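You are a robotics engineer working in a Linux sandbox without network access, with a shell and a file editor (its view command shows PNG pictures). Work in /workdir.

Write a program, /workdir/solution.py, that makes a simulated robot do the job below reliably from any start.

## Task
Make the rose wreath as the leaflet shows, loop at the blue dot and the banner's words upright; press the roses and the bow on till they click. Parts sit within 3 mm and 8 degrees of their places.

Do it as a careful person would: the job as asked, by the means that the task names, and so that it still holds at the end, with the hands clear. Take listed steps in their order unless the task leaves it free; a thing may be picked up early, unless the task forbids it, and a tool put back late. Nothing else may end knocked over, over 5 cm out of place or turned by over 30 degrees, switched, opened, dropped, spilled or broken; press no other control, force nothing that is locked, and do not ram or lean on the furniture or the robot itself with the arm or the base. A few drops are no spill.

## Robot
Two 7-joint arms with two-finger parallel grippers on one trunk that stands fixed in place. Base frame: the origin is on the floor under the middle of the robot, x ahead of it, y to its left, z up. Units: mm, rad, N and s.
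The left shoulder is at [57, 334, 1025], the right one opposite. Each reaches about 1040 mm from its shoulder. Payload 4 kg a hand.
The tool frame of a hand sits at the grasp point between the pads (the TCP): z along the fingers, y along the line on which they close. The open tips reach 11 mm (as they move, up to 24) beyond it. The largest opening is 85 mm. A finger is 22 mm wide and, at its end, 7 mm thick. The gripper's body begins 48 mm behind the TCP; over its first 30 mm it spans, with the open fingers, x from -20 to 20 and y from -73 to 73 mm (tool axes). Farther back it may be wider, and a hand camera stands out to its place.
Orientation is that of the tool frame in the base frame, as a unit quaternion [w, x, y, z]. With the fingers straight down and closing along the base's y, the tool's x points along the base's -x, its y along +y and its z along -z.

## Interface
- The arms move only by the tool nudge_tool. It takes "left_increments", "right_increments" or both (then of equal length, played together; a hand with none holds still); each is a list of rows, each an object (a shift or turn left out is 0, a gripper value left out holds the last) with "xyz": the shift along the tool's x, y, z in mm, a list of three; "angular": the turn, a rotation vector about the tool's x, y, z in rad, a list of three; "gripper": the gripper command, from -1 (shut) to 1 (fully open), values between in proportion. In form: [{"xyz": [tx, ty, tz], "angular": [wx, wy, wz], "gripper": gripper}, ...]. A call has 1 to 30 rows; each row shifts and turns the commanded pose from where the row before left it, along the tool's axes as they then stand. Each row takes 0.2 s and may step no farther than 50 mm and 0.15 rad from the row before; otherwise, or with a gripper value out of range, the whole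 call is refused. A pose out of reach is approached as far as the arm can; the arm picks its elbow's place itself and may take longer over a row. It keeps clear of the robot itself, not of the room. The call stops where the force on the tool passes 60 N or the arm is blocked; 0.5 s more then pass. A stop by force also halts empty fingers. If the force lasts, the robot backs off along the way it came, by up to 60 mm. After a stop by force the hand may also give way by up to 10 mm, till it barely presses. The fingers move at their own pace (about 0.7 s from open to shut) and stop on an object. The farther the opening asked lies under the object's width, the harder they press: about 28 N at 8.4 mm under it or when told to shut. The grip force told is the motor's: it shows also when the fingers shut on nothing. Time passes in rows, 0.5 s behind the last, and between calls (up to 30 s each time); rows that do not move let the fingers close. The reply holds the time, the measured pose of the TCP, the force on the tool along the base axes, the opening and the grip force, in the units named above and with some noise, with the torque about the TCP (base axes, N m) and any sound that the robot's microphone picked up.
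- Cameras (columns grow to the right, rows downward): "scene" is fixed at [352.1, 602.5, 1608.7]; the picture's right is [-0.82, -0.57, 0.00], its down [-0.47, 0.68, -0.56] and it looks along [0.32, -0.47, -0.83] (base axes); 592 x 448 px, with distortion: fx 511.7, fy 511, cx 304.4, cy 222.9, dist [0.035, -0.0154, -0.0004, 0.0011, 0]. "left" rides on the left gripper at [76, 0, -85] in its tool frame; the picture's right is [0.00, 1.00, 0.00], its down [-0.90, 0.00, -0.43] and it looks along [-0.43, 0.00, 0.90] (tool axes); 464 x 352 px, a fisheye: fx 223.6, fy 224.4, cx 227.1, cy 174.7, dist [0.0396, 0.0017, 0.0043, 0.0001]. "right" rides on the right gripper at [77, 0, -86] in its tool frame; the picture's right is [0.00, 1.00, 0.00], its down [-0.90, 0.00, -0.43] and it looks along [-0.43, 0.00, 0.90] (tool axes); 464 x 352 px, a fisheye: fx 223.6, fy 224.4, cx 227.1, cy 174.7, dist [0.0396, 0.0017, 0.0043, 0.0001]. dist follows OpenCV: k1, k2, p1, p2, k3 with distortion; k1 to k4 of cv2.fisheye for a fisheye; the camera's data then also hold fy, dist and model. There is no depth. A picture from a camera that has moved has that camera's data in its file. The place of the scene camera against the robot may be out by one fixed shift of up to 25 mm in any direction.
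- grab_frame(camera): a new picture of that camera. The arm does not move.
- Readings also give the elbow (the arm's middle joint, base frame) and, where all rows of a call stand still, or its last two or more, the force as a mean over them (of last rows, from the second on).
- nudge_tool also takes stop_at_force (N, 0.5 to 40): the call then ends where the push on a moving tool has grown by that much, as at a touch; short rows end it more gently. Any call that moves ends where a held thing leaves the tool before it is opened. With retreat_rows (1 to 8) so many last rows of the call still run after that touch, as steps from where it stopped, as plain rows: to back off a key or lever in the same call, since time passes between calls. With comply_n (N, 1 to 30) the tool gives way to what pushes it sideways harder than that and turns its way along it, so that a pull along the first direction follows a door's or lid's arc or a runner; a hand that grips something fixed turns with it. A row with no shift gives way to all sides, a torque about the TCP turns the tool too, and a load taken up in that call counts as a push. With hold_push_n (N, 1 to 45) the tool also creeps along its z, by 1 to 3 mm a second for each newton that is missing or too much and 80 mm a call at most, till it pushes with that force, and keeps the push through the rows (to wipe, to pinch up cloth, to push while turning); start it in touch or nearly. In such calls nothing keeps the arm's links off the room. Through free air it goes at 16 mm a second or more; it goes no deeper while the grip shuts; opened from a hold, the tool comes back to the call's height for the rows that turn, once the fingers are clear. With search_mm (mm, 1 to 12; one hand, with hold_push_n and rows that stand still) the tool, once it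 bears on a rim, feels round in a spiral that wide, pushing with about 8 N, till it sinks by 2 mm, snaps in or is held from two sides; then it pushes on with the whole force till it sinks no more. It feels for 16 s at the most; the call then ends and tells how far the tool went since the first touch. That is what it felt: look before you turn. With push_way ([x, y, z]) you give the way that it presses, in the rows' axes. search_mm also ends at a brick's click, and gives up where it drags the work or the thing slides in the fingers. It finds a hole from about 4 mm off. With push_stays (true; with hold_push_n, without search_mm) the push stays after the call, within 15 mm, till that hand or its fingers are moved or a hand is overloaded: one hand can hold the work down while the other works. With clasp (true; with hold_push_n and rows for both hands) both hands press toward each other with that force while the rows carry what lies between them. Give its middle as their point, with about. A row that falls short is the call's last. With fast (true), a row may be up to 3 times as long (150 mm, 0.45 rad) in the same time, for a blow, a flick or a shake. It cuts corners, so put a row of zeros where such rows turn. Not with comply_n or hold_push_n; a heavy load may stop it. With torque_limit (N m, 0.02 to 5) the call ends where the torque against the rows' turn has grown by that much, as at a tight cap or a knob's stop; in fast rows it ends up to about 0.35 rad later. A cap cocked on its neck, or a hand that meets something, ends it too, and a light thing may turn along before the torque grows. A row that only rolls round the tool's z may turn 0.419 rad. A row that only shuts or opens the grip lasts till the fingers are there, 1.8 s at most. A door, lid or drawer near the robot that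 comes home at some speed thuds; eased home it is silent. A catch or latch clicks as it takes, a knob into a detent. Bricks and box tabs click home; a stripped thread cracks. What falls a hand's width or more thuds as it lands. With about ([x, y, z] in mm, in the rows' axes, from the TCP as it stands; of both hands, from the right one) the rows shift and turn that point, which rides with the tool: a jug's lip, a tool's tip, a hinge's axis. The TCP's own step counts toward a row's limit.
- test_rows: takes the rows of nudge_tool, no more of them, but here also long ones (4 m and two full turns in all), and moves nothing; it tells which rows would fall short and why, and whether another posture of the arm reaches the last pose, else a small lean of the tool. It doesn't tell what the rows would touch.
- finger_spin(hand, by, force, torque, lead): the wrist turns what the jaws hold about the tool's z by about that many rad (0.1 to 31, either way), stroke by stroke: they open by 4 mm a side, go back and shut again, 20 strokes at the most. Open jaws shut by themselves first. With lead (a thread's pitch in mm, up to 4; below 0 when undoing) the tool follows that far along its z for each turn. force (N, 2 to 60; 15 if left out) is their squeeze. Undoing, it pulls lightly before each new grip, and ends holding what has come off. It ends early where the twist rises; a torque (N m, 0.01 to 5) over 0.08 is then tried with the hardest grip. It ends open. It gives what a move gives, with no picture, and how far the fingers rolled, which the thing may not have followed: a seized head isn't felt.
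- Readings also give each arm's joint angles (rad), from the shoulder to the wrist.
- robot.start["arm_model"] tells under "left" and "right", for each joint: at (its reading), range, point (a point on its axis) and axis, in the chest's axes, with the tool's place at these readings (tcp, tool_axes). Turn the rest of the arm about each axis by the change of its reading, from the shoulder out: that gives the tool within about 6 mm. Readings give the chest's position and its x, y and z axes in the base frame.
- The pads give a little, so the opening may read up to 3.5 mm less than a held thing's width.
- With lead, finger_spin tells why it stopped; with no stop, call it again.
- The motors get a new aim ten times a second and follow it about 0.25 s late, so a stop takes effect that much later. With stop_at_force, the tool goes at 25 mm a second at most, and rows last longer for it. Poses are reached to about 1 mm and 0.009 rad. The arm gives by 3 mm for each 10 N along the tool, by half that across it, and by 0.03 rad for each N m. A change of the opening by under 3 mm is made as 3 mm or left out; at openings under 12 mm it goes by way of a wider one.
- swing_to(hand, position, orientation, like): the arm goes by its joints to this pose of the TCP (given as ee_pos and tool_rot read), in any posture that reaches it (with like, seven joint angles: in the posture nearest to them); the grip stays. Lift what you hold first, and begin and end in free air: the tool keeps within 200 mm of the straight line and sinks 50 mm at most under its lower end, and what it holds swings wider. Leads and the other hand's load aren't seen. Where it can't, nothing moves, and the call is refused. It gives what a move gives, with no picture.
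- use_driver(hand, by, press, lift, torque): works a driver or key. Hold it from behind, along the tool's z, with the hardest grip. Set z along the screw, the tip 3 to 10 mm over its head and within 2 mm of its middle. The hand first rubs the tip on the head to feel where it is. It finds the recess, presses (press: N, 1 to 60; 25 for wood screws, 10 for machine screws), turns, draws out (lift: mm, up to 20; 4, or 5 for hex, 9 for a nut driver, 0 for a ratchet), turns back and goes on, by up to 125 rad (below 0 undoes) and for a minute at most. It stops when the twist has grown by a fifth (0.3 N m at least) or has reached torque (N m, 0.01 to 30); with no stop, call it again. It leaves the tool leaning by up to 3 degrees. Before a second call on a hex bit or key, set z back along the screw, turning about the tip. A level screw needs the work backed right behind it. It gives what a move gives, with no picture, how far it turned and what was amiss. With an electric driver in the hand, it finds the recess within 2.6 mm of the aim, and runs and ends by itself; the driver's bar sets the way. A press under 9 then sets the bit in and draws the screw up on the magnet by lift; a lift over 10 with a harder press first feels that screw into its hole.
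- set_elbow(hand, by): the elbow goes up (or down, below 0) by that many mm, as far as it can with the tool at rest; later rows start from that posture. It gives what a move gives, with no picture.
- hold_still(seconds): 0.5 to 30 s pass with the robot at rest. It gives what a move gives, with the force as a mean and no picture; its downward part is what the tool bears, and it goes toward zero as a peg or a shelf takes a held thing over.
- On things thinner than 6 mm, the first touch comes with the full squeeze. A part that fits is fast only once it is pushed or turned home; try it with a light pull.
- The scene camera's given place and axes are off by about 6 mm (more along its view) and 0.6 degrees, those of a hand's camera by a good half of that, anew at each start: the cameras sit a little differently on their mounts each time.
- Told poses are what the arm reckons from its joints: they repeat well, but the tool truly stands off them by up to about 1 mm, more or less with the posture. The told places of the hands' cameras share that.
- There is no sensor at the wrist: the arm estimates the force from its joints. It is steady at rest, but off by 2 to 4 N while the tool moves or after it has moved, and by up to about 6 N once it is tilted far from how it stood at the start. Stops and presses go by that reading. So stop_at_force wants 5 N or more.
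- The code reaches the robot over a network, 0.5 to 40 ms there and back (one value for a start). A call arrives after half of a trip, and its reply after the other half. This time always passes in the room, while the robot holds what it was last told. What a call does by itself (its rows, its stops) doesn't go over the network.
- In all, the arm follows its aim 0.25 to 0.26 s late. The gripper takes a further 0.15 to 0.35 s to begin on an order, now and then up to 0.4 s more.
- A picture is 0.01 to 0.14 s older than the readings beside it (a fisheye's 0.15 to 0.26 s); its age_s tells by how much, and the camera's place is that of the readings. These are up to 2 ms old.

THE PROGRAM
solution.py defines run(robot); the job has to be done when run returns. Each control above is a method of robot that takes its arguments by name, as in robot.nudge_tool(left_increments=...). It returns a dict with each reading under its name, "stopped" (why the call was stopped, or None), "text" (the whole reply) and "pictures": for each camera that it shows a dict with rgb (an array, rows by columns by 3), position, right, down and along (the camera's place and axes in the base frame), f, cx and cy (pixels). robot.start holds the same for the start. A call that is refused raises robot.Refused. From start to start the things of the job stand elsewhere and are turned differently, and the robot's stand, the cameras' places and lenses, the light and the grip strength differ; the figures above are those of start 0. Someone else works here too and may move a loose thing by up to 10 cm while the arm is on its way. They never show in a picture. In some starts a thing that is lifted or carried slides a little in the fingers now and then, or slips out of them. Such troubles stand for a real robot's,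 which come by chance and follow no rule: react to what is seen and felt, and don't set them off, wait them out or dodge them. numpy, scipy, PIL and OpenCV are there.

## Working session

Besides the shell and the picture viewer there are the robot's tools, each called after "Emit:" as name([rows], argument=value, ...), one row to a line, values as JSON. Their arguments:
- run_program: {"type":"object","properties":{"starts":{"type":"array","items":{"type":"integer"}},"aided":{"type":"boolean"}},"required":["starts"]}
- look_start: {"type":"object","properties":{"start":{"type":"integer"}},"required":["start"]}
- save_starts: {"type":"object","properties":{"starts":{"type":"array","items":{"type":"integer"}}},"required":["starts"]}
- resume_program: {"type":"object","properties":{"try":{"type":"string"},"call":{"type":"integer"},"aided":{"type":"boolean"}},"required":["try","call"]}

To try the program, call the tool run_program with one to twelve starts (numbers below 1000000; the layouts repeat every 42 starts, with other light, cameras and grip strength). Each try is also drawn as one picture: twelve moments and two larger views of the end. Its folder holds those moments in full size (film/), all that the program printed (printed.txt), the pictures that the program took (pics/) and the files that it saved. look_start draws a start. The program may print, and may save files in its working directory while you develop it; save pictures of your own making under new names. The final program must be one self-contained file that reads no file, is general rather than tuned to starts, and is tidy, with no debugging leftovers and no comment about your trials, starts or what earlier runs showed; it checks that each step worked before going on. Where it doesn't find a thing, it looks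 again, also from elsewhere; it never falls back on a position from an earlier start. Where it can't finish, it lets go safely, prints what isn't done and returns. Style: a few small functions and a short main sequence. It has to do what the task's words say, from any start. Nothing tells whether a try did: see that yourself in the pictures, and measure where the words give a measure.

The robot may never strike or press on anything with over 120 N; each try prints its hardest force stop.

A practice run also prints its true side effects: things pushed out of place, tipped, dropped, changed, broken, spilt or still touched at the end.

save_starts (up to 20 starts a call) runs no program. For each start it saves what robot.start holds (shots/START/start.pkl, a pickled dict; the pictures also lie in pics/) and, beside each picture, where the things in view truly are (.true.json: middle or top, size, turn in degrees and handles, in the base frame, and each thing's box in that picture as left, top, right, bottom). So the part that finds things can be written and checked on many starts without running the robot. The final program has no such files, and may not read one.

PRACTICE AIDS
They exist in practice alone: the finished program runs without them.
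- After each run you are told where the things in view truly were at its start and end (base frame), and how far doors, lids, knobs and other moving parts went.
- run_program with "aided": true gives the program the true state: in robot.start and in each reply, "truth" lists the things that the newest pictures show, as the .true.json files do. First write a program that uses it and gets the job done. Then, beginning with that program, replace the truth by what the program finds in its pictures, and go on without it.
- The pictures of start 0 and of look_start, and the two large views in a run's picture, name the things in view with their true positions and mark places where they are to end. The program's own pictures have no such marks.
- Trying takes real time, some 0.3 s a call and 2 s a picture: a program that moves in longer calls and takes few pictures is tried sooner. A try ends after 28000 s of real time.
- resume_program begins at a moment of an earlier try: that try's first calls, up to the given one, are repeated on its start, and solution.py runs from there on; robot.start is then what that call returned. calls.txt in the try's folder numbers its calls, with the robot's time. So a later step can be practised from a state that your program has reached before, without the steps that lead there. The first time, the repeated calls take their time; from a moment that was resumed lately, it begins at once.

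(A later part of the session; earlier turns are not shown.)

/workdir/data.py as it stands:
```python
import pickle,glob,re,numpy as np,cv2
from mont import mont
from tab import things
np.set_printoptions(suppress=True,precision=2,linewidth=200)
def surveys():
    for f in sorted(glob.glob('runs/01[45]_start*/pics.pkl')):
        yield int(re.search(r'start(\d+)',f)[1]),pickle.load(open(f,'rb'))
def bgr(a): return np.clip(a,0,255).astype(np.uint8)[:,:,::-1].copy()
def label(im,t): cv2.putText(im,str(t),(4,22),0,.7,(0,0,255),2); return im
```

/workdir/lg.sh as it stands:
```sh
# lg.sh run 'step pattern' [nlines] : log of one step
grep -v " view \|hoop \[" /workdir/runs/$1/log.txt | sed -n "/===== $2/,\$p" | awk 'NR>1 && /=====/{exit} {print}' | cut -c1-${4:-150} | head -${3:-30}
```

```bash
cd /workdir && sed -n 1,370p p/7_job.py
```

```text
# ---------------------------------------------------------------- the job

class Bench:
    """The two arms and what is known of the hoop."""

    def __init__(self, robot):
        self.skyline = Skyline()
        self.arms = self.left, self.right = Arm(robot, 'left', self.skyline), Arm(robot, 'right', self.skyline)
        self.hoop, self.active, self.home, self.overview, self.drawn_to = None, None, None, [], 0
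        self.done, self.clutter, self.bumps, self.beneath = [], [], [], []
        self.dice = np.random.default_rng(0)

    def use(self, arm):
        if self.active not in (None, arm):
            self.active.park()
        self.active = arm
        return arm

    def centre(self):
        return np.r_[self.hoop[:2], HOOP_TOP]

    def tip(self, peg):
        return carry(hoop_pose(self.hoop), PEG_CIRCLE * unit(40. * peg) + PEG_TOP * UP)

    def known(self):
        """The parts on the wreath, and any that lies under the part being fetched, with their poses."""
        return [(kind, place_of(self.hoop, kind, peg)) for kind, peg in self.done] + self.beneath

    def without_done(self, view):
        view.ignore('blue', self.tip(0) + lathe((DOT, HOOP_TOP - PEG_TOP)))
        for kind, pose in self.known():
            view.disregard(kind, pose)
        return view

    def blooms(self):
        """The tops of the roses that are on the wreath."""
        return [carry(place_of(self.hoop, kind, peg), kind.top * UP) for kind, peg in self.done if kind.top]

    def loose_blooms(self, but_at):
        """The tops of the roses and the bow that are still waiting."""
        return [carry(lead, kind.top * UP) for kind, lead in self.waiting() if kind.top and apart(lead[:3, 3], but_at) > 30]

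    def waiting(self):
        """The parts that are still to be put on, with the poses at which they were sighted."""
        to_come = [kind for kind, _ in STEPS[len(self.done) + 1:]]
        return [(kind, lead) for arm in self.arms for kind, leads in arm.leads.items()
                for lead in [lead for lead in leads if lead[2, 3] > TABLE][:to_come.count(kind)]]

    def obstacles(self, near):
        """Points on the known things round a place."""
        points = [self.centre() + radius * unit(np.arange(0, 360, 5.)) for radius in np.linspace(HOOP_IN, HOOP_OUT, 5)]
        points += [self.tip(peg) + lathe((3, 0), (3, -9))[::3] for peg in range(9) if apart(self.tip(peg), near) > 5]
        points += [carry(pose, kind.points) for kind, pose in self.known()]
        points += [carry(lead, kind.points) for kind, lead in self.waiting() if apart(lead[:3, 3], near) > 35]
        points = np.concatenate(points + self.clutter + self.bumps)
        return points[apart(points, near) < 90]


def find_hoop(bench):
    """Finds the hoop from high up with both cameras."""
    for x, y in ((520, 300), (560, 220), (480, 260)):
        for arm in bench.arms:
            arm.swing(x, y)
        bench.overview = [arm.look() for arm in bench.arms]
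        bench.hoop, score = spot_hoop(bench.overview)
        if score > .18:
            bench.home = bench.centre()
            for arm, view in zip(bench.arms, bench.overview):
                arm.gains = rough_balance(view)
                bench.skyline.carve(view.correct(arm.error, arm.gains))
                arm.park()
            return
    raise Trouble('the hoop is not to be seen')


def calibrate(bench, arm):
    """Learns the camera's mount and colour cast from pictures of the bare hoop."""
    bench.use(arm)
    stations = (40, 250, 0), (40, 175, .3), (130, 175, -.3), (130, 240, .3), (220, 240, -.3), (220, 175, .3), (265, 175, -.2)
    for least in (150, 120, 50):
        toward = heading_of(bench.centre() - SHOULDER[arm.side])
        views = [arm.look_at(bench.centre(), distance, toward + arm.sign * roll, aside) for roll, distance, aside in stations]
        views = list(filter(None, views))
        x, agreeing = fit_hoop(views, spot_hoop(views[:1])[0], (12, 6, 3, 1.5), calibrate=True)
        if agreeing > least * len(stations):
            bench.hoop, arm.error, arm.gains = x[:3], x[3:], white_balance(views, x)
            return
        relocate_hoop(bench, arm)
    raise Trouble(f'the {arm.side} camera does not show the hoop well')


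def relocate_hoop(bench, arm):
    """Looks for the hoop afresh, from well above."""
    for distance, back in ((290, 0), (260, 50), (320, 100), (230, -50)):
        view = arm.look_at(bench.centre() - [back, 0, 0], distance)
        if view:
            hoop, agreeing = max((fit_hoop([view], guess, (9, 4, 2, 1.5)) for guess in (bench.hoop, spot_hoop([view])[0])), key=lambda found: found[1])
            if agreeing > 60:
                bench.hoop = hoop
                return view
    raise Trouble('the hoop is not to be seen')


def track_hoop(bench, view):
    """Takes the hoop's place from its edges; tells whether it was found."""
    hoop, agreeing = fit_hoop([view], bench.hoop, (4, 2, 1.5))
    if agreeing >= 25:
        bench.hoop = hoop
    return agreeing >= 25


def free_peg(bench, view, kind, peg):
    """The tip of a peg, if it shows free to take that part."""
    base = 0 if kind.top or peg in (2, 7) else 7.5 if peg else DOT
    return spot_peg(view, bench.tip(peg), kind.seat - 1.5 * bool(kind.top), base)


def track_peg(bench, view, kind, peg):
    """Turns and shifts the hoop's pose so that it agrees with a peg as seen; tells whether that peg shows free."""
    tip = free_peg(bench, view, kind, peg)
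    if tip is not None:
        bench.hoop[2] += .6 * wrapped(heading_of(tip - bench.centre()) - bench.hoop[2] - 40 * peg)
        bench.hoop[:2] += (tip - bench.tip(peg))[:2]
    return tip is not None


def room_to_pull(bench, views):
    """How far the hoop should come toward the robot for both hands to reach all of its pegs, and can over bare table."""
    wanted = bench.hoop[0] - min(620, 60 + np.sqrt(680 ** 2 - (abs(bench.hoop[1]) + 330) ** 2))
    rim = np.r_[bench.hoop[:2], TABLE] + (HOOP_OUT - 2) * unit(np.arange(130, 231, 5.))
    for pull in np.arange(25, wanted, 5):
        if np.max([view.sample(view.mask('table') * view.open, rim - [pull + 5, 0, 0]) for view in views], 0).mean() < .8:
            return pull
    return wanted


def draw_hoop_near(bench):
    """Takes a hoop that lies too far off by its band and slides it toward the robot."""
    for _ in range(3):
        if bench.hoop[0] < bench.drawn_to + 25 or room_to_pull(bench, bench.overview) < 10:
            break
        arm = bench.use(bench.left if bench.hoop[1] > -30 else bench.right)
        pull = room_to_pull(bench, bench.overview + [relocate_hoop(bench, arm)])
        note('pull', pull)
        between_pegs = 180 + wrapped(bench.hoop[2] + 20 - 180, 40)
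        at = np.r_[bench.hoop[:2], TABLE + 3.5 + tip_reach(45)] + PEG_CIRCLE * unit(between_pegs)
        tool = tool_pose(at, between_pegs - 180 + 90 * arm.sign)
        arm.grip(70)
        arm.travel(raised(tool, 60))
        if pull > 0 and arm.feel(tool, 8):
            arm.grip(38)
            if arm.holding() and abs(arm.read('opening') - 43) < 3:
                arm.feel(frame([-pull, 0, 0]) @ tool, 15)
                bench.hoop[0] += arm.pose[0, 3] - at[0]
                bench.drawn_to = bench.hoop[0]
            arm.grip(70)
        arm.go(raised(arm.pose, 60), step=10)
        relocate_hoop(bench, arm)


def outline_of_board(views, about):
    """The corners of the board on which the parts are laid out."""
    grid = level_grid(about - 230, about + 230, BOARD, 2.)
    labels, _ = ndimage.label(opened(overlay(views, 'board', grid), disc(7)) > .5)
    board = labels == 1 + np.bincount(labels[apart(grid, about) < 130], minlength=2)[1:].argmax()
    return cv2.boxPoints(cv2.minAreaRect(np.float32(grid[board][:, :2])))


def search(bench, arm, kind):
    """Yields places where a loose part may lie: the likeliest of the last survey first, then those of new ones."""
    arm.leads.get(kind, [])[[step for step, _ in STEPS[len(bench.done):]].count(kind) + 1:] = []
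    side = bench.home + [10, 300 * arm.sign, 0]
    for spots in ([], [(-80, -70), (80, -70), (80, 90), (-80, 90)], [(0, -300), (-130, -180), (-130, 0), (0, 170), (130, 0), (100, -200)]):
        if spots:
            arm.grip(85)
            bench.beneath.clear()
            views = [arm.look_at(side + [x, y * arm.sign, 0], 250) for x, y in spots]
            arm.survey = [bench.without_done(view) for view in views if view]
            arm.leads = {}
            arm.board = outline_of_board(arm.survey, side)
        if not arm.survey:
            continue
        if not arm.leads:
            for other in (ROSES + [BOW] if arm is bench.right else [BANNER, LOOP, LEAF]):
                arm.leads[other] = [pose for pose in sightings(other, arm.survey, side - [0, 100 * arm.sign, 0], 420) if is_loose(bench, other, pose)]
        while arm.leads[kind]:
            yield arm.leads[kind].pop(0)


def is_loose(bench, kind, pose):
    """Whether a pose is one for a part still to be put on: not among tall things, and not where a finished step is."""
    at = carry(pose, kind.contact)
    taken = [place_of(bench.hoop, done, peg)[:3, 3] for done, peg in bench.done if done.colours == kind.colours]
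    return at[0] > 340 and bench.skyline.at(at) < 880 and all(apart(at, place) > 22 for place in taken)


class Hold:
    """A family of grips on a part: poses of the tool in its frame, how badly each grips, and how badly it suits the peg."""

    def __init__(self, gap, squeeze, options):
        self.gap, self.squeeze = gap, squeeze
        self.grips, self.loose, self.unsuited = map(np.array, zip(*options))


@cache
def holds_of(kind):
    """The usual way to hold a part, and other ways for one that has fallen."""
    def grip(spot, heading, tilt, lean=0, aside=0, depth=kind.depth, opening=kind.squeeze[-1] + 2):
        return spot @ tool_pose([0, 0, 0], heading, tilt, lean) @ frame([aside, 0, depth - tip_reach(opening)])

    tilts = range(-180, 180, 5) if kind in ROSES else range(-100, 101, 5)
    leans = np.arange(-4, 4.1) * kind.give[1] if kind.give[1] else [0]
    usual = [(grip(frame(kind.contact), heading, tilt, lean), (lean / (kind.give[1] or 1)) ** 2, (tilt / kind.give[0]) ** 2)
             for heading, tilt, lean in product({*kind.headings, 180}, tilts, leans)]
    holds = [Hold(kind.gap, kind.squeeze, usual)]
    if kind is BOW:
        ends = frame(15.8 * UP) @ turn('z', 90)
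        all_round = product((0, 180), range(-180, 180, 10), range(-20, 21, 10))
        holds.append(Hold(74, [63.5, 54], [(grip(ends, *angles, opening=59), 2 + (angles[2] / 5) ** 2, np.inf) for angles in all_round]))
    if kind in (LEAF, LOOP):
        narrow = [(pose, loose + 1, unsuited) for pose, loose, unsuited in usual]
        for over, heading, side, tilt, lean in product((0, 180), (0, 180), (-1, 1), range(20, 46, 5), leans):
            corner = frame(kind.middle * UP) @ turn('x', over) @ turn('z', heading) @ frame([-3 * side, 0, 1 - kind.middle[2]])
            narrow.append((grip(corner, 0, side * tilt, lean, -11 * side, 0), 1 + (lean / kind.give[1]) ** 2, (tilt / kind.give[0]) ** 2))
        holds.append(Hold(23, [0], narrow))
    return holds


def squeezed(kind, held):
    """How parts at these poses in the tool frame come to sit between the pads: in their middle, the bow also square to them."""
    held, across = held.copy(), held[:, :3, 1]
    contact = carry(held, kind.contact[None])[:, 0]
    contact[:, 1] = 0
    if kind is BOW:
        squaring = np.cross(across, [0, 1, 0]) * np.trunc(1.2 * across[:, 1:2])
        held[:, :3, :3] = Rotation.from_rotvec(squaring).as_matrix() @ held[:, :3, :3]
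    held[:, :3, 3] = contact - held[:, :3, :3] @ kind.contact
    return held


def releases(held):
    """Orientations in which the tool can come down to the table, and the cost of each in setting held parts upright."""
    tools = np.array([tool_pose([0, 0, 0], 0, tilt, lean) for tilt in range(-70, 31, 4) for lean in range(-28, 29, 4)])
    left_over = np.degrees(np.arccos(np.clip(held[..., :3, 2] @ tools[:, 2, :3].T, -1, 1)))
    return tools, left_over / 4 + (180 - slant_of(tools)) ** 2 / 1000


def lowest_tip(tools, opening):
    return carry(tools, hand_points(opening)[:4])[..., 2].min(-1)


def tools_for(bench, arm, kind, goal, held):
    """The poses of the tool that bring a part to its goal, for each way it may be turned there and each way it is held; their costs.

    Where the arm is too short, the part leans by a few degrees toward the shoulder.
    """
    tools = np.array([goal @ turn('z', heading) for heading in kind.headings])[:, None] @ np.linalg.inv(held)
    wrist, about = arm.wrist(tools).reshape(-1, 3) + 38 * UP, frame(goal[:3, 3])
    short = np.clip((np.linalg.norm(wrist, axis=1) - 712) / 5.5, 0, 5)
    leans = np.tile(np.eye(4), (len(short), 1, 1))
    leans[:, :3, :3] = Rotation.from_rotvec(short[:, None] * unit(heading_of(wrist) - 90), degrees=True).as_matrix()
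    tools = about @ leans.reshape(tools.shape) @ np.linalg.inv(about) @ tools
    return tools, arm.strain(tools, kind.gap, bench.blooms(), goal[:3, 3]) + short.reshape(tools.shape[:2])


def least_cost(bench, arm, kind, goal):
    """What it costs to bring a part to its goal even when it is held at its best."""
    hold = holds_of(kind)[0]
    costs = hold.loose + hold.unsuited
    best = np.argsort(costs)[:100]
    return (tools_for(bench, arm, kind, goal, np.linalg.inv(hold.grips[best]))[1] + costs[best]).min()


def weigh_grips(bench, arm, kind, hold, part, goal):
    """The likelier poses of the tool for one hold on a part, their costs, and how much of these is owed to things in the way."""
    tools = part @ hold.grips
    contact = carry(part, kind.contact)
    level = HOOP_TOP + 3 if apart(contact, bench.centre()) < 135 else BOARD
    floor = max(TABLE + .8, min(contact[2] - 2.5, level + 1.2))
    if kind is BOW and slant_of(part) < 35 and hold.gap == kind.gap:
        floor = contact[2] - kind.depth - .3  # over its tails
    elif kind is BOW:
        floor = min(floor, carry(part, kind.points)[:, 2].min() + 1.5)
    lift = np.maximum(0, floor - np.minimum(lowest_tip(tools, hold.squeeze[-1]), lowest_tip(tools, hold.gap)))
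    tools[:, :3, 3] -= tools[:, :3, 2] * lift[:, None]
    held = squeezed(kind, np.linalg.inv(tools) @ part)
    costs = hold.loose + (2 * lift / kind.depth) ** 2 + 40 * np.maximum(0, lift / kind.depth - .7)
    costs += arm.strain(tools, hold.gap, bench.blooms() + bench.loose_blooms(contact), contact)
    costs += abs(arm.roll(tools) - arm.roll(arm.pose)) / 150 + 1e3 * (slant_of(tools) < 105)
    costs += releases(held)[1].min(1) if goal is None else hold.unsuited
    best = np.argsort(costs)[:300]
    hindrance = 3 * clash(tools[best], hold.gap, bench.obstacles(contact))
    return tools[best], costs[best] + hindrance + (0 if goal is None else tools_for(bench, arm, kind, goal, held[best])[1].min(0)), hindrance


def choose_grip(bench, arm, kind, part, goal, noise):
    """How to take a part so that it can be brought to its goal, or without one stood up: the cost, the hindrance, the tool's pose and the hold."""
    options = [(cost, hindrance, tool, hold) for hold in holds_of(kind)
               for tool, cost, hindrance in zip(*weigh_grips(bench, arm, kind, hold, part, goal))]
    return min(options, key=lambda option: option[0] + noise * bench.dice.random())


def free_spots(bench, arm):
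    """Yields the emptiest places of the board, each with a cost for being cramped or far off."""
    side = bench.home + [0, 300 * arm.sign, 0]
    grid = level_grid(side - 200, side + 200, BOARD, 2.)
    room = 2 * ndimage.distance_transform_edt(overlay(arm.survey + arm.close_up, 'board', grid) > .7)
    costs = np.maximum(0, 45 - room) ** 2 / 25 + np.maximum(0, apart(grid, SHOULDER[arm.side]) - 560) / 20
    for _ in range(10):
        best = np.unravel_index(costs.argmin(), costs.shape)
        yield grid[best], costs[best]
        costs[apart(grid, grid[best]) < 25] = np.inf


def inside_board(arm, at):
    """How far inside the board's edge a place lies; below 0 outside."""
    return cv2.pointPolygonTest(arm.board, tuple(map(float, at[:2])), True)


def rested(arm, kind, pose):
    """A nearly level pose made level, and put on the table or the board if it is about there."""
    if kind is LEAF and slant_of(pose) > 174:
        over = frame(7.4 * UP) @ turn('x', 180)
        return rested(arm, kind, pose @ over) @ over
    if slant_of(pose) > (15 if kind in ROSES else 6):
        return pose
    at = carry(pose, kind.contact) - kind.contact
    on_board = at[2] > 752.3 if kind in (LOOP, LEAF) else inside_board(arm, at) + np.clip(2 * (at[2] - 753), -5, 5) > -6.5
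    floor = BOARD if on_board else TABLE
    return frame([*at[:2], floor if at[2] < floor + (9 if kind in ROSES else 3.5) else at[2]]) @ turn('z', heading_of(pose[:3, 0]))


def recognise(bench, arm, kind, lead, wary):
    """Looks for a part near a lead, from more sides if it may not stand upright. Gives the views, its pose and the misfit."""
    views = [bench.without_done(view) for view in [arm.look_at(carry(lead, kind.contact), 185)] if view]
    near = [pose for pose in sightings(kind, views, lead[:3, 3], 130, 2.) if is_loose(bench, kind, pose)] if views else []
    if views and lead[2, 3] > HOOP_TOP - 1 and Patch(views[0], kind, lead).misfit(lead) < .3:
        near.append(lead)
    if not near:
        return views, lead, np.inf
    guesses = [min(near, key=lambda pose: apart(pose[:3, 3], lead[:3, 3]))]
    if kind is WHITE:
        guesses.append(min(tipped_roses(views, guesses[0][:3, 3]), key=Patch(views[0], kind, guesses[0], 50).misfit))
    part, misfit = min((fit(kind, views, guess, (8, 8, 6, kind.rolls, 6, 20), (4, 3, 3, 2, 2)) for guess in guesses), key=lambda found: found[1])
    note('first', part, misfit)
    fallen = slant_of(part) > 8 or kind in (LOOP, LEAF) and part[2, 3] < BOARD + 3.5
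    if misfit < (1.3 if wary or kind is BOW else .75) and (wary or fallen or misfit > .11) and kind is not BANNER:
        heading = arm.heading(arm.pose)
        more = [arm.look_at(carry(part, kind.middle), 165, heading + by, aside, -.35) for by, aside in ((90, .35), (180, 0), (270, -.35))]
        views += [bench.without_done(view) for view in more if view]
        part, misfit = identify(kind, views, part)
        if kind is LEAF and misfit > .2:
            (upper, lower), both = untangle(kind, views, part)
            note('untangle', upper, lower, both, misfit)
            if both < min(.25, .6 * misfit):
                bench.beneath.append((kind, lower))
                views, part, misfit = [view.disregard(kind, lower) for view in views], upper, both
        if kind is LEAF:
            part = by_its_vein(views, part)
    if kind is BANNER and part[1, 0] > 0:
        part = part @ turn('z', 180)
    return views, part, misfit


def is_on_edge(kind, part):
    return kind in (LOOP, LEAF) and abs(part[2, 1]) > .3


def is_hemmed_in(bench, kind, part, hindrance):
    """Whether a fallen part is better slid clear before it is gripped; on the wreath that is a last resort."""
```

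```bash
cd /workdir && sed -n 371,740p p/7_job.py
```

```text
    fallen = slant_of(part) > 35 if kind.top else kind is not BANNER and carry(part, kind.contact)[2] < BOARD + 9.3
    on_wreath = HOOP_IN < apart(carry(part, kind.middle), bench.centre()) < HOOP_OUT
    return hindrance > 30 if on_wreath else fallen and (is_on_edge(kind, part) or hindrance > (12 if kind in ROSES else 4))


def examine(bench, arm, kind, lead, peg, attempt):
    """Looks at a part, at last from over its grip.

    Gives its pose, the tool's pose, the hold (None if it has to be dragged clear) and whether it can go straight to its peg.
    """
    arm.grip(kind.gap)
    bench.beneath.clear()
    views, part, misfit = recognise(bench, arm, kind, lead, attempt > 0)
    bench.clutter, arm.close_up = [clutter_round(kind, views, part)] if len(views) > 1 else [], views
    goal, hover, noise = place_of(bench.hoop, kind, peg), None, attempt / 2
    bearable = max(12, least_cost(bench, arm, kind, goal) + 5) + 4 * attempt
    for _ in range(4):
        if misfit > min(.3 + .03 * attempt, .45) * (1 if kind is not WHITE else .85 if slant_of(part) > 50 else .6):
            note('poor', part, misfit)
            return None
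        cost, hindrance, tool, hold = choose_grip(bench, arm, kind, rested(arm, kind, part), goal, noise)
        direct = kind is BANNER or cost < bearable and slant_of(part) < (15 if kind in ROSES else 40)
        if not direct:
            cost, hindrance, tool, hold = choose_grip(bench, arm, kind, rested(arm, kind, part), None, noise)
        note('plan', kind.name, part, misfit, direct, cost, bearable, hindrance, hold.gap, arm.angles(tool))
        if is_hemmed_in(bench, kind, part, np.inf if cost > 70 else hindrance + max(0, cost - 50)) and (attempt % 5 < 4 or cost > 70):
            return part, tool, None, False
        if cost > 70:
            return None
        if hover is not None and np.linalg.norm((tool @ frame(-32 * UP) - hover)[:3, 3]) < 12 and angle_between(tool, hover) < 20:
            return part, tool, hold, direct
        hover = tool @ frame(-32 * UP)
        arm.travel(hover, max(hover[2, 3] + 20, 850))
        views.append(bench.without_done(arm.look()))
        part, misfit = fit(kind, views, part, (5, 5, 8, kind.rolls, 6, 10))
        level = rested(arm, kind, part)
        if level is not part:
            part, misfit = fit(kind, views, level, (5, 5, .1 if level[2, 3] in (TABLE, BOARD) else 3, .2, .2, 10), (1.5, .7, .7))
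        noise = 0
    return None


def finger_tips_on(bench, arm, spots, steepest=30):
    """The easiest pose in which the shut finger tips touch one of some spots from above; the first spot is preferred."""
    heading = arm.heading(arm.pose)
    tools = np.array([tool_pose(spot, heading + by, tilt) @ frame([-min(tilt, 8), 0, -tip_reach(0)])
                      for spot in spots for by in range(-180, 180, 15) for tilt in range(0, steepest + 1, 5)])
    costs = arm.strain(tools, 0, own=spots[0]) + abs(arm.roll(tools) - arm.roll(arm.pose)) / 60
    costs += 3 * clash(tools, 0, bench.obstacles(spots[0])) + np.repeat(apart(spots, spots[0]) / 3, len(tools) / len(spots))
    return tools[costs.argmin()]


def way_out(bench, arm, kind, part):
    """The shift that takes a part past the things round it to where there is most room for the fingers."""
    points, contact = carry(part, kind.points), carry(part, kind.contact)
    filled = KDTree(np.concatenate([(points[span, None, :2] + points[span, :2]).reshape(-1, 2) / 2 for span, _ in kind.spans]))
    things = bench.obstacles(contact)

    def worth(way):
        rubbing = sum(max(0, 3 - filled.query((things - share * way)[:, :2])[0].min(initial=3)) for share in (.25, .5, .75, 1))
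        over_edge = max(0, min(contact[0], arm.board[:, 0].min() + 15) - (contact + way)[0])
        room = apart(things, contact + way).min(initial=min(26 + kind.gap / 4, 8 + abs(inside_board(arm, contact + way))))
        toppling = (.3 * abs(way @ part[:3, 2]) - .1 * way @ part[:3, 2]) * is_on_edge(kind, part)
        remote = max(0, apart(contact + way, SHOULDER[arm.side]) - 700) / 6 + 30 * (bench.skyline.at(points + way).max() > 830)
        return room + toppling - 3 * rubbing - over_edge - remote - apart(way, 0) / 10

    return max((length * unit(heading) for length in (14, 28, 44) for heading in range(0, 360, 15)), key=worth)


def drag_clear(bench, arm, kind, part):
    """Slides a part out from among other things, under the shut finger tips."""
    bench.bumps.clear()
    points, middle, way = carry(part, kind.points), carry(part, kind.middle), way_out(bench, arm, kind, part)
    top = np.r_[middle[:2], points[apart(points, middle) < 14, 2].max()]
    tool = finger_tips_on(bench, arm, np.r_[[top], top + 8 * unit(np.arange(0, 360, 60.))], 10 if apart(top, SHOULDER[arm.side]) < 690 else 30)
    note('drag', way, tool)
    arm.grip(0)
    arm.travel(raised(tool, 10))
    arm.feel(raised(tool, -1), 6, 2)
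    arm.play([{}] * 3 + arm.rows(frame(way + 5 * unit(heading_of(way))) @ arm.pose, 3), hold_push_n=6)
    note('dragged', arm.measured(), arm.read('force'))
    arm.play(arm.rows(raised(arm.pose, 35), 10))
    arm.pose = arm.measured()
    arm.leads[kind][0] = frame(way) @ part


def take(bench, arm, kind, part, tool, hold):
    """Grips a part and lifts it."""
    arm.gap = max(hold.gap, kind.gap)
    if hold.gap != kind.gap:
        arm.grip(hold.gap)
    arm.settle(tool @ frame(-25 * UP))
    if not arm.feel(tool, 8) and np.linalg.norm((arm.pose - tool)[:3, 3]) > 3:
        bench.bumps.append(carry(arm.measured(), box((0,), (-hold.gap / 2 - 4, hold.gap / 2 + 4), (tip_reach(hold.gap),))))
        raise Trouble(f'the fingers met something beside the {kind.name}')
    arm.pinch(hold.squeeze[0], hold.squeeze[-1])
    if kind in (LOOP, LEAF) and abs(arm.read('opening') - COLLAR) > 2.5:
        arm.grip(hold.gap)
        raise Trouble(f'the fingers did not close on the collar of the {kind.name}')
    arm.held, arm.taken_from = squeezed(kind, np.linalg.inv(arm.measured()) @ part[None])[0], part
    arm.at_grip = arm.look() if kind in ROSES else None
    note('gripped', arm.read('opening'), arm.read('grasp_force'))
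    arm.go(raised(arm.pose, 28), step=6)
    if not arm.holding():
        raise Trouble(f'the {kind.name} is not in the fingers')


def look_in_hand(bench, arm, kind):
    """Takes a picture and checks in it how the part sits in the fingers."""
    view = bench.without_done(arm.look())
    if not arm.holding():
        raise Trouble(f'the {kind.name} has left the fingers')
    if kind in ROSES:
        moved, likeness = drift(arm.at_grip, view, view.pixels(carry(view.tool @ arm.held, 30 * UP)))
        note('drift', moved, likeness)
        if moved > 3.5 or likeness < .2:
            raise Trouble(f'the {kind.name} has slid in the fingers')
    else:
        seen, misfit = fit(kind, [view], view.tool @ arm.held, (3, .8, 1, 8, 6, 3) if kind is BOW else (2, 1.2, 1, 1.5, 3, 2))
        note('in hand', np.linalg.inv(view.tool @ arm.held) @ seen, misfit)
        if misfit > .45:
            raise Trouble(f'the {kind.name} has slid in the fingers')
        arm.held = np.linalg.inv(view.tool) @ seen
    view.disregard(kind, view.tool @ arm.held)
    return view


def vantage(bench, arm, kind, tool, peg):
    """A pose beside the tool's from which the camera looks down on the peg, past the held part, which stays over the table."""
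    def slopes(points):
        return points[..., :2] / points[..., 2:]

    poses = np.array([frame(shift) @ tool for shift in box(range(-90, 91, 10), range(-90, 91, 10), (0, 35, 70))])
    ray = bench.tip(peg) - carry(poses, CAMERA_AT[None])[:, 0]
    seen, hidden = slopes(ray @ tool[:3, :3]), slopes(np.r_[carry(arm.held, kind.points), hand_points(kind.gap)[:8]] - CAMERA_AT)
    blocked = (apart(seen[:, None], hidden).min(1) < .16) | (seen[:, 0] < -.5) | (seen[:, 0] > .15)
    costs = arm.strain(poses, kind.gap) + 2 * arm.intrusion(poses, kind.gap) + (8 * apart(ray, 0) / ray[:, 2]) ** 2 + 100 * blocked
    costs += np.maximum(0, min(bench.tip(peg)[0], arm.board[:, 0].min() + 15) - (poses @ arm.held)[:, 0, 3])
    return poses[(costs + apart(poses[:, :3, 3], tool[:3, 3]) / 20 + (poses[:, 2, 3] - tool[2, 3]) / 4).argmin()]


def line_up(bench, arm, kind, peg):
    """Brings the part over its peg; gives the tool's pose with the part just on the peg's tip."""
    def over_tip():
        tools, costs = tools_for(bench, arm, kind, raised(place_of(bench.hoop, kind, peg), PEG_TOP - kind.seat), arm.held[None])
        return tools[(costs + abs(arm.roll(tools) - arm.roll(arm.pose)) / 150).argmin(), 0]

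    for count in range(4):
        tool = over_tip()
        high = raised(tool, 38 if kind.top else 18)
        arm.travel(high if kind is BANNER else vantage(bench, arm, kind, high, peg), high[2, 3])
        view = look_in_hand(bench, arm, kind)
        found = track_hoop(bench, view) or count
        if found and kind is not BANNER:
            found = track_peg(bench, view, kind, peg) or (count and not kind.top)
        if not found:
            relocate_hoop(bench, arm)
        elif apart(over_tip()[:3, 3], tool[:3, 3]) < 8:
            tool = over_tip()
            arm.travel(raised(tool, 8), high[2, 3])
            return tool
    raise Trouble(f'the {kind.name} could not be lined up with its peg')


def thread(arm, kind, tool):
    """Lowers the part onto its peg, trying round about where it lands on the tip."""
    hops = [np.zeros(3)] + [r * unit(a) for r, step in ((1.5, 60), (2.9, 30)) for a in range(0, 360, step)]
    for count, hop in enumerate(hops):
        arm.settle(frame(hop + 3 * UP) @ tool)
        over = arm.pose
        arm.play(arm.rows(raised(over, -6.5), 1.2) + [{}, {}])
        lag = arm.read('ee_pos')[2] - arm.pose[2, 3]
        note('probe', count, hop @ tool[:3, :3], lag, arm.read('force'), arm.read('grasp_force'))
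        if not arm.holding():
            raise Trouble(f'the {kind.name} has left the fingers')
        if lag < 1.3:
            down = raised(over, kind.seat - PEG_TOP - 3 + (1.5 if kind.top else .3))
            floor = TABLE + 1.5 if kind is BANNER else kind.seat + .7
            down = raised(down, max(0, floor - lowest_tip(down, kind.squeeze[-1])))
            arm.feel(down, 7, 2.5)
            note('seated', arm.read('ee_pos')[2] - down[2, 3], arm.read('force'))
            if arm.read('ee_pos')[2] - down[2, 3] < (3 if kind.top else 6):
                return
        arm.play(arm.rows(over, 4))
    raise Trouble(f'the {kind.name} does not go onto its peg')


def straighten(bench, arm, kind, peg):
    """Makes sure that the held part is round its peg, and turns it to where it has to point."""
    look_in_hand(bench, arm, kind)
    goal, part = place_of(bench.hoop, kind, peg), arm.measured() @ arm.held
    note('on peg', np.linalg.inv(goal) @ part)
    if apart(part[:3, 3], goal[:3, 3]) > 5 or slant_of(part) > 18:
        raise Trouble(f'the {kind.name} is not on its peg')
    twist = wrapped(heading_of(goal[:3, 0]) - heading_of(part[:3, 0]), kind.period)
    if kind in (LOOP, LEAF, BOW) and abs(twist) > 2:
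        arm.play(arm.rows(frame(part[:3, 3]) @ turn('z', twist) @ frame(-part[:3, 3]) @ arm.pose))


def clings(arm, kind):
    """Whether a part has gone along with one of the opening fingers."""
    view = arm.look()
    seen, misfit = fit(kind, [view], view.tool @ arm.held, (3, 8, 2, 4, 4, 15))
    note('clings', np.linalg.inv(view.tool) @ seen, misfit)
    return misfit < .3 and abs(carry(np.linalg.inv(view.tool) @ seen, kind.contact)[1]) > 5


def let_go(arm, kind, back=12):
    """Opens the fingers and draws back; a leaf that is caught on a finger is rocked loose first."""
    arm.grip(arm.gap)
    pose, tips = arm.pose, frame(tip_reach(kind.gap) * UP)
    for rock in (-20, 20, -28, 28):
        if kind is LEAF and slant_of(pose @ arm.held) < 18 and clings(arm, kind):
            arm.play(arm.rows(raised(pose @ tips @ turn('y', rock) @ np.linalg.inv(tips), 1)) + arm.rows(pose) + [{}])
        else:
            break
    arm.go(arm.pose @ frame(-back * UP), raised(arm.pose @ frame(-back * UP), 25), step=8)


def standing_up(bench, arm, kind):
    """The pose of the tool that puts the held part on a free place of the board, as nearly upright as the hand has room for."""
    options, (tools, costs) = [], releases(arm.held)
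    for tool, cost in zip(tools[costs < costs.min() + 5], costs[costs < costs.min() + 5]):
        tool = frame(-carry(tool @ arm.held, kind.middle)) @ tool
        hand = carry(tool, hand_points(arm.gap))[:, 2]
        lowest = min(carry(tool @ arm.held, kind.points)[:, 2].min(), hand[:8].min() - 1, hand[8:].min() - 20)
        options += [(turn('z', heading) @ raised(tool, -lowest), cost) for heading in range(0, 360, 15)]
    tools, costs = map(np.array, zip(*options))
    goal = place_of(bench.hoop, *STEPS[len(bench.done)])
    askew = abs(wrapped(heading_of((tools @ arm.held)[:, :3, 0]) - heading_of(goal[:3, 0]), kind.period)) * (kind not in ROSES)
    costs += askew / 30 - (slant_of(tools) - 180) ** 2 / 125
    tall = [top + 12 * UP for top in bench.blooms() + bench.loose_blooms(arm.taken_from[:3, 3])]

    def best_at(spot, cramped):
        there = frame(spot) @ tools
        total = costs + cramped + 3 * arm.strain(there, arm.gap, tall) + arm.strain(there @ frame(-60 * UP), arm.gap)
        total += abs(arm.roll(there) - arm.roll(arm.pose)) / 150
        return total.min(), there[total.argmin()]

    return min((best_at(*spot) for spot in free_spots(bench, arm)), key=lambda option: option[0])[1]


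def set_down(bench, arm, kind):
    """Stands the held part on the board; the long banner goes back to where it was."""
    tool = arm.taken_from @ np.linalg.inv(arm.held) if kind is BANNER else standing_up(bench, arm, kind)
    part = tool @ arm.held
    note('set down', part, arm.angles(tool))
    arm.travel(raised(tool, 12), tool[2, 3] + 62)
    arm.feel(raised(tool, -1.5), 8, 1.5)
    arm.leads[kind].insert(0, frame([*part[:2, 3], BOARD]))
    let_go(arm, kind, 12 if slant_of(part) < 20 else 60)


def back_off(bench, arm, kind):
    """Goes up with open fingers, or else puts down what is still in them."""
    if not arm.holding():
        arm.grip(max(arm.gap, arm.read('opening')))
    arm.play(arm.rows(raised(arm.pose, 25), 8))
    if arm.holding():
        set_down(bench, arm, kind)


def press(bench, arm, kind, peg):
    """Presses the part down with the shut finger tips till it clicks, or is felt to be home."""
    arm.grip(0)
    tool = finger_tips_on(bench, arm, carry(place_of(bench.hoop, kind, peg), kind.top * UP[None]))
    arm.travel(raised(tool, 12), tool[2, 3] + 12)
    for depth in range(7, 38, 3):
        if arm.clicked or arm.read('force')[2] > 32:
            break
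        arm.play(arm.rows(raised(tool, -depth), 2.5) + [{}])
        note('press', depth, arm.read('ee_pos')[2] - tool[2, 3], arm.read('force'), arm.clicked)
    home = arm.clicked or (arm.read('force')[2] > 28 and -4 < arm.read('ee_pos')[2] - tool[2, 3] < 0)
    arm.play(arm.rows(raised(tool, 15), 6))
    if not home:
        raise Trouble(f'the {kind.name} did not click')


def sits_right(bench, arm, view, kind, peg):
    """Checks in a picture that the part sits on its peg as the leaflet shows; one that is only turned becomes the next lead."""
    goal = place_of(bench.hoop, kind, peg)
    seen, misfit = fit(kind, [view], raised(goal, 1.5 * bool(kind.top)), (4, 4, .1, 1, 1, 10))
    off = np.linalg.inv(goal) @ seen
    note('check', off, misfit)
    if kind.top and (misfit > .2 or apart(off[:3, 3], 0) > 2.5) and free_peg(bench, view, kind, peg) is not None:
        return False
    if kind in ROSES:
        return misfit < .6 and apart(off[:3, 3], 0) < 7
    there, turned = misfit < .45 and apart(off[:3, 3], 0) < 5, abs(heading_of(off[:3, 0])) > 5
    if there and turned:
        arm.leads[kind].insert(0, seen)
    return there and not turned


def is_on(bench, arm, kind, peg):
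    """Looks afresh whether the part has got onto its peg."""
    arm.grip(85)
    relocate_hoop(bench, arm)
    view = arm.look_at(bench.tip(peg), 165)
    if view is None:
        return False
    bench.without_done(view)
    track_hoop(bench, view)
    return sits_right(bench, arm, view, kind, peg)


def fetch(bench, arm, kind, peg, attempt):
    """Finds a part and takes it up so that it can go on its peg; one that lies awkwardly is stood on the board first."""
    for count in range(6):
        found = next(filter(None, (examine(bench, arm, kind, lead, peg, attempt + count) for lead in search(bench, arm, kind))), None)
        if found is None:
            raise Trouble(f'no loose {kind.name} is to be seen')
        part, tool, hold, direct = found
        arm.leads[kind].insert(0, part)
        if hold is None:
            drag_clear(bench, arm, kind, part)
            continue
        take(bench, arm, kind, part, tool, hold)
        arm.leads[kind].pop(0)
        if direct:
            return
        set_down(bench, arm, kind)
    raise Trouble(f'the {kind.name} could not be taken the right way round')


def place(bench, arm, kind, peg):
    """Puts the held part on its peg and lets it go."""
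    thread(arm, kind, line_up(bench, arm, kind, peg))
    if not arm.clicked:
        straighten(bench, arm, kind, peg)
    if kind is BOW:  # a finger that rested on one of its tails would turn it while opening
        arm.play(arm.rows(raised(arm.pose, 3)) + [{}])
    let_go(arm, kind)
    if not sits_right(bench, arm, bench.without_done(arm.look()), kind, peg) and not arm.clicked:
        raise Trouble(f'the {kind.name} does not sit right')


def put_on(bench, kind, peg):
    """Does one step of the leaflet, trying again where something goes wrong."""
    arm = bench.right if kind.top else bench.left
    arm.clicked = False
    for attempt in range(8):
        try:
            if attempt:
                back_off(bench, arm, kind)
            draw_hoop_near(bench)
            bench.use(arm)
            if not (attempt and is_on(bench, arm, kind, peg)):
                fetch(bench, arm, kind, peg, attempt)
                place(bench, arm, kind, peg)
            if kind.top:
                press(bench, arm, kind, peg)
            bench.done.append((kind, peg))
            bench.clutter, bench.bumps = [], []
            return
        except Trouble as trouble:
            print(f'Peg {peg}: {trouble}.')
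            if not arm.holding():
                arm.leads.get(kind, []).insert(0, frame([*arm.pose[:2, 3], TABLE]))
    with suppress(Trouble):
        back_off(bench, arm, kind)
    raise Trouble(f'the {kind.name} for peg {peg} could not be put on')
```

```bash
cd /workdir && sh lg.sh 070_start305 'yellow rose 3' 120 | grep -v pinch
```

```text
c486 ===== yellow rose 3 t 708.00
c486 rss 199
c489 first <638.6 -300.3 754.0|17.5 -0.7 -0.5> 0.02
c489 plan yellow rose <638.6 -300.3 754.0|17.5 -0.7 -0.5> 0.02 True 0.04 12 0.00 58 [-222.5 0.0 0.0]
c491 plan yellow rose <638.6 -300.1 756.0|18.4 -0.0 -0.0> 0.03 True 0.01 12 0.00 58 [-221.6 0.0 0.0]
c500 gripped 42.50 8.50
c502    event stopped in row 7 (right hand): the held thing left the tool; the commanded pose is now the measured one None 
c502 !! Peg 3: the right arm was stopped: stopped in row 7 (right hand): the held thing left the tool; the commanded pose is now the measured one.
c509 check <1.3 0.9 1.5|1.2 0.2 -0.6> 0.97
c509 peg [0.2 1.2 0.0] 0.51 [1.5 -0.6 9.4]
c512 first <560.4 -113.4 749.0|61.4 -19.2 9.0> 0.40
c519 tries (0.058, 62) (0.059, 62) (0.413, 43) (0.425, 39) (0.428, 41) (0.432, 39) (0.441, 38) (0.447, 36)
c519 plan yellow rose <576.9 -135.0 757.2|174.8 58.0 29.1> 0.06 False 7.94 16 0.00 58 [-37.6 -2.8 -0.9]
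c522 plan yellow rose <577.0 -134.9 756.9|174.0 58.1 28.0> 0.06 False 6.20 16 0.00 58 [-37.4 -2.2 -1.1]
c531 gripped 42.00 9.20
c532 set down <538.3 -297.8 756.2|104.9 2.1 0.4> [-90.0 58.0 -0.0]
c534    event stopped in row 6 (right hand): the force on the tool changed by as much as was asked; the commanded pose now lies on the row's line, as 
c539 first <525.1 -295.0 749.3|55.3 -16.7 -9.2> 0.39
c546 tries (0.06, 59) (0.061, 59) (0.062, 59) (0.063, 59) (0.064, 59) (0.064, 60) (0.065, 59) (0.065, 60)
c546 plan yellow rose <538.6 -297.9 761.1|-54.0 -43.6 45.6> 0.06 False 7.33 20 0.00 58 [-181.8 5.8 -4.5]
c548 plan yellow rose <538.5 -297.9 760.5|-56.3 -41.1 46.5> 0.07 False 6.36 20 0.00 58 [-183.9 7.8 -8.9]
c557 gripped 42.90 8.60
c558 set down <494.7 -390.6 758.3|-46.4 -17.1 10.5> [-195.0 7.8 29.0]
c565 first <484.8 -390.8 749.9|23.9 -21.1 -14.8> 0.38
c572 tries (0.042, 58) (0.043, 58) (0.044, 58) (0.044, 59) (0.045, 58) (0.045, 59) (0.046, 58) (0.048, 58)
c572 plan yellow rose <494.0 -392.6 760.7|-111.5 16.8 57.2> 0.04 False 7.88 24 0.00 58 [-185.4 -9.1 -2.5]
c574 plan yellow rose <493.9 -392.4 761.0|-111.7 16.3 56.8> 0.06 False 7.21 24 0.00 58 [-193.6 2.8 -4.0]
c585 gripped 42.00 8.70
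c586 set down <537.3 -342.9 758.9|-103.8 6.1 24.3> [-180.0 0.0 30.0]
c593 first <524.9 -343.3 749.0|57.9 -12.4 -19.7> 0.43
c600 tries (0.046, 58) (0.05, 58) (0.05, 59) (0.051, 58) (0.052, 58) (0.052, 59) (0.087, 60) (0.091, 61)
c600 plan yellow rose <536.1 -344.7 760.9|-59.7 -41.6 46.2> 0.05 False 6.90 28 0.00 58 [-187.5 6.7 -9.4]
c602 plan yellow rose <536.3 -344.6 760.9|-58.6 -43.0 45.6> 0.05 False 6.25 28 0.00 58 [-186.7 5.4 -9.6]
c611 gripped 42.50 6.40
c612 set down <557.8 -247.1 758.3|-1.8 -17.4 10.4> [-150.0 -15.0 26.0]
c619 first <548.6 -253.4 750.0|69.0 -19.1 -12.8> 0.41
c626 tries (0.044, 58) (0.045, 58) (0.046, 58) (0.046, 59) (0.047, 58) (0.047, 59) (0.05, 58) (0.055, 58)
c626 plan yellow rose <557.7 -248.8 760.9|-23.9 -43.1 44.8> 0.04 False 6.63 32 0.00 58 [-143.1 5.5 -19.0]
c628 plan yellow rose <557.6 -248.6 761.3|-24.3 -43.8 45.8> 0.05 False 5.36 32 0.00 58 [-143.2 2.9 -15.9]
c635 gripped 42.90 8.30
c636 set down <494.6 -385.6 757.7|-16.0 -10.5 10.6> [-150.0 -15.0 26.0]
c643 first <495.1 -385.1 754.1|56.4 -0.3 0.2> 0.02
c650 tries (0.03, 1) (0.031, 0) (0.031, 1) (0.031, 2) (0.031, 3) (0.718, 161)
c650 plan yellow rose <496.2 -385.3 755.3|-160.3 1.7 0.6> 0.03 True 0.01 36 0.00 58 [-235.3 0.0 0.0]
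c652 plan yellow rose <495.5 -385.5 756.0|-160.2 0.0 0.0> 0.03 True 0.00 36 0.00 58 [-235.2 0.0 0.0]
c659 gripped 42.90 6.30
c662 drift 0.00 0.67
c662 peg [0.0 1.5 0.0] 0.57 [0.2 0.1 9.4]
c665 probe 0 [0.0 0.0 0.0] 2.15 [0.8 1.0 5.2] 6.80
c670 probe 1 [1.5 -0.1 0.0] -0.24 [0.7 1.5 -0.9] 6.70
c671 seated -0.24 [0.0 1.2 -0.8]
c672 drift 1.41 0.50
c672 on peg <-0.6 -0.6 1.4|134.9 -0.0 -0.2>
c675 check <-1.4 0.5 1.5|2.4 0.4 -0.7> 0.06
c678 press 7 -0.20 [-1.0 -0.4 9.4] False
c679    event None snap 
c679 press 10 -1.20 [-1.7 -0.4 12.2] True
```

```bash
cd /workdir && cat dev.py | head -60; cat t61.py | head -50; grep -h "set down" runs/0[5-7]*/log.txt | wc -l
```

```text
import glob
for f in sorted(glob.glob('/workdir/p/[1-8]_*.py')): exec(compile(open(f).read()+'\n',f,'exec'))
from data import *
def hoop_gain(V,H):
    pts=np.r_[H[:2],760]+np.array([80,105.])[:,None,None]*unit(np.arange(0,360,6.))
    c=np.concatenate([v.sample(v.raw,pts)[v.sample(v.open,pts)>.9] for v in V]); l=np.median(np.log((c+1)/(c[:,1:2]+1)),0)
    return np.exp([.17,0,-.41]-l)
def show(p,pose,s=3):
    v=p.view; h,w=p.seen.shape[:2]; im=cv2.resize(bgr(v.rgb[p.low[1]:p.low[1]+h,p.low[0]:p.low[0]+w]*(.6+.4*p.weight[...,:1])),None,fx=s,fy=s,interpolation=cv2.INTER_CUBIC)
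    d=p.drawn(pose)[0]; m=np.zeros((h,w,3),np.float32); m[...,:min(3,d.shape[2])]=p.seen[...,:3]*255
    m=cv2.resize(m.astype(np.uint8),None,fx=s,fy=s,interpolation=cv2.INTER_CUBIC)
    for c in range(d.shape[2]):
        cs,_=cv2.findContours(np.uint8(cv2.resize(d[...,c],None,fx=s,fy=s,interpolation=cv2.INTER_CUBIC)>.5),cv2.RETR_LIST,cv2.CHAIN_APPROX_NONE)
        cv2.drawContours(im,cs,-1,(255,0,255),1); cv2.drawContours(m,cs,-1,(0,0,255),1)
    return im,m
def tile(ims,out,cols,size=200):
    A=[]
    for i in ims:
        f=size/max(i.shape[:2]); A.append(cv2.resize(i,None,fx=f,fy=f,interpolation=cv2.INTER_AREA))
    mont(A,out,cols,1)
def survey_views(s,P,n,pre):
    x=pickle.load(open('cal.pkl','rb'))[s,n][0]; g=hoop_gain([View(P[f'{n}h{i}'],85).mount(x[:6]) for i in range(10)],x[6:8])
    return [View(P[k],85).correct(x[:6],g) for k in P if k.startswith(pre)],np.r_[x[6:8],760]
KINDS={k.name:k for k in [BANNER,LOOP,LEAF,BOW]+ROSES}
class Rec:
    def __init__(s,run):
        s.dir=sorted(glob.glob(f'/workdir/runs/{run}*'))[-1] if '_' not in run else '/workdir/runs/'+run
        d=pickle.load(open(s.dir+'/rec.pkl','rb')); s.__dict__.update(d); s.c={}
    def v(s,i):
        if i not in s.c:
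            d=s.views[i]; b=d['pic']['rgb']
            if isinstance(b,tuple): b=np.fromfile(s.dir+'/views.bin',np.uint8,b[1],offset=b[0])
            s.c[i]=View(dict(d['pic'],rgb=cv2.imdecode(b,1)),d['opening']).correct(d['error'],d['gains']); s.c[i].n=i
        return s.c[i]
def pf(a): return '<%.1f %.1f %.1f|%.0f %.1f %.1f>'%(*a[:3,3],*Rotation.from_matrix(a[:3,:3]).as_euler('ZYX',degrees=True))
def note(*a): print(*a,end=' ')
import glob,re
for f in sorted(glob.glob('runs/06[1-7]*/log.txt')+glob.glob('runs/059*/log.txt')):
    t=open(f).read()
    if '===== bow' not in t: continue
    t=t[t.index('===== bow'):]
    for m in re.finditer(r'seated (\S+) .*\n.*view \d+ right \[.*\] \[(\S+) (\S+) (\S+)\]\n.*\n.*on peg <\S+ \S+ (\S+)\|.*\n(?:.*\n){1,2}?.*check <.*\|(\S+) ',t):
        print(f[5:17],*m.groups())
137
```

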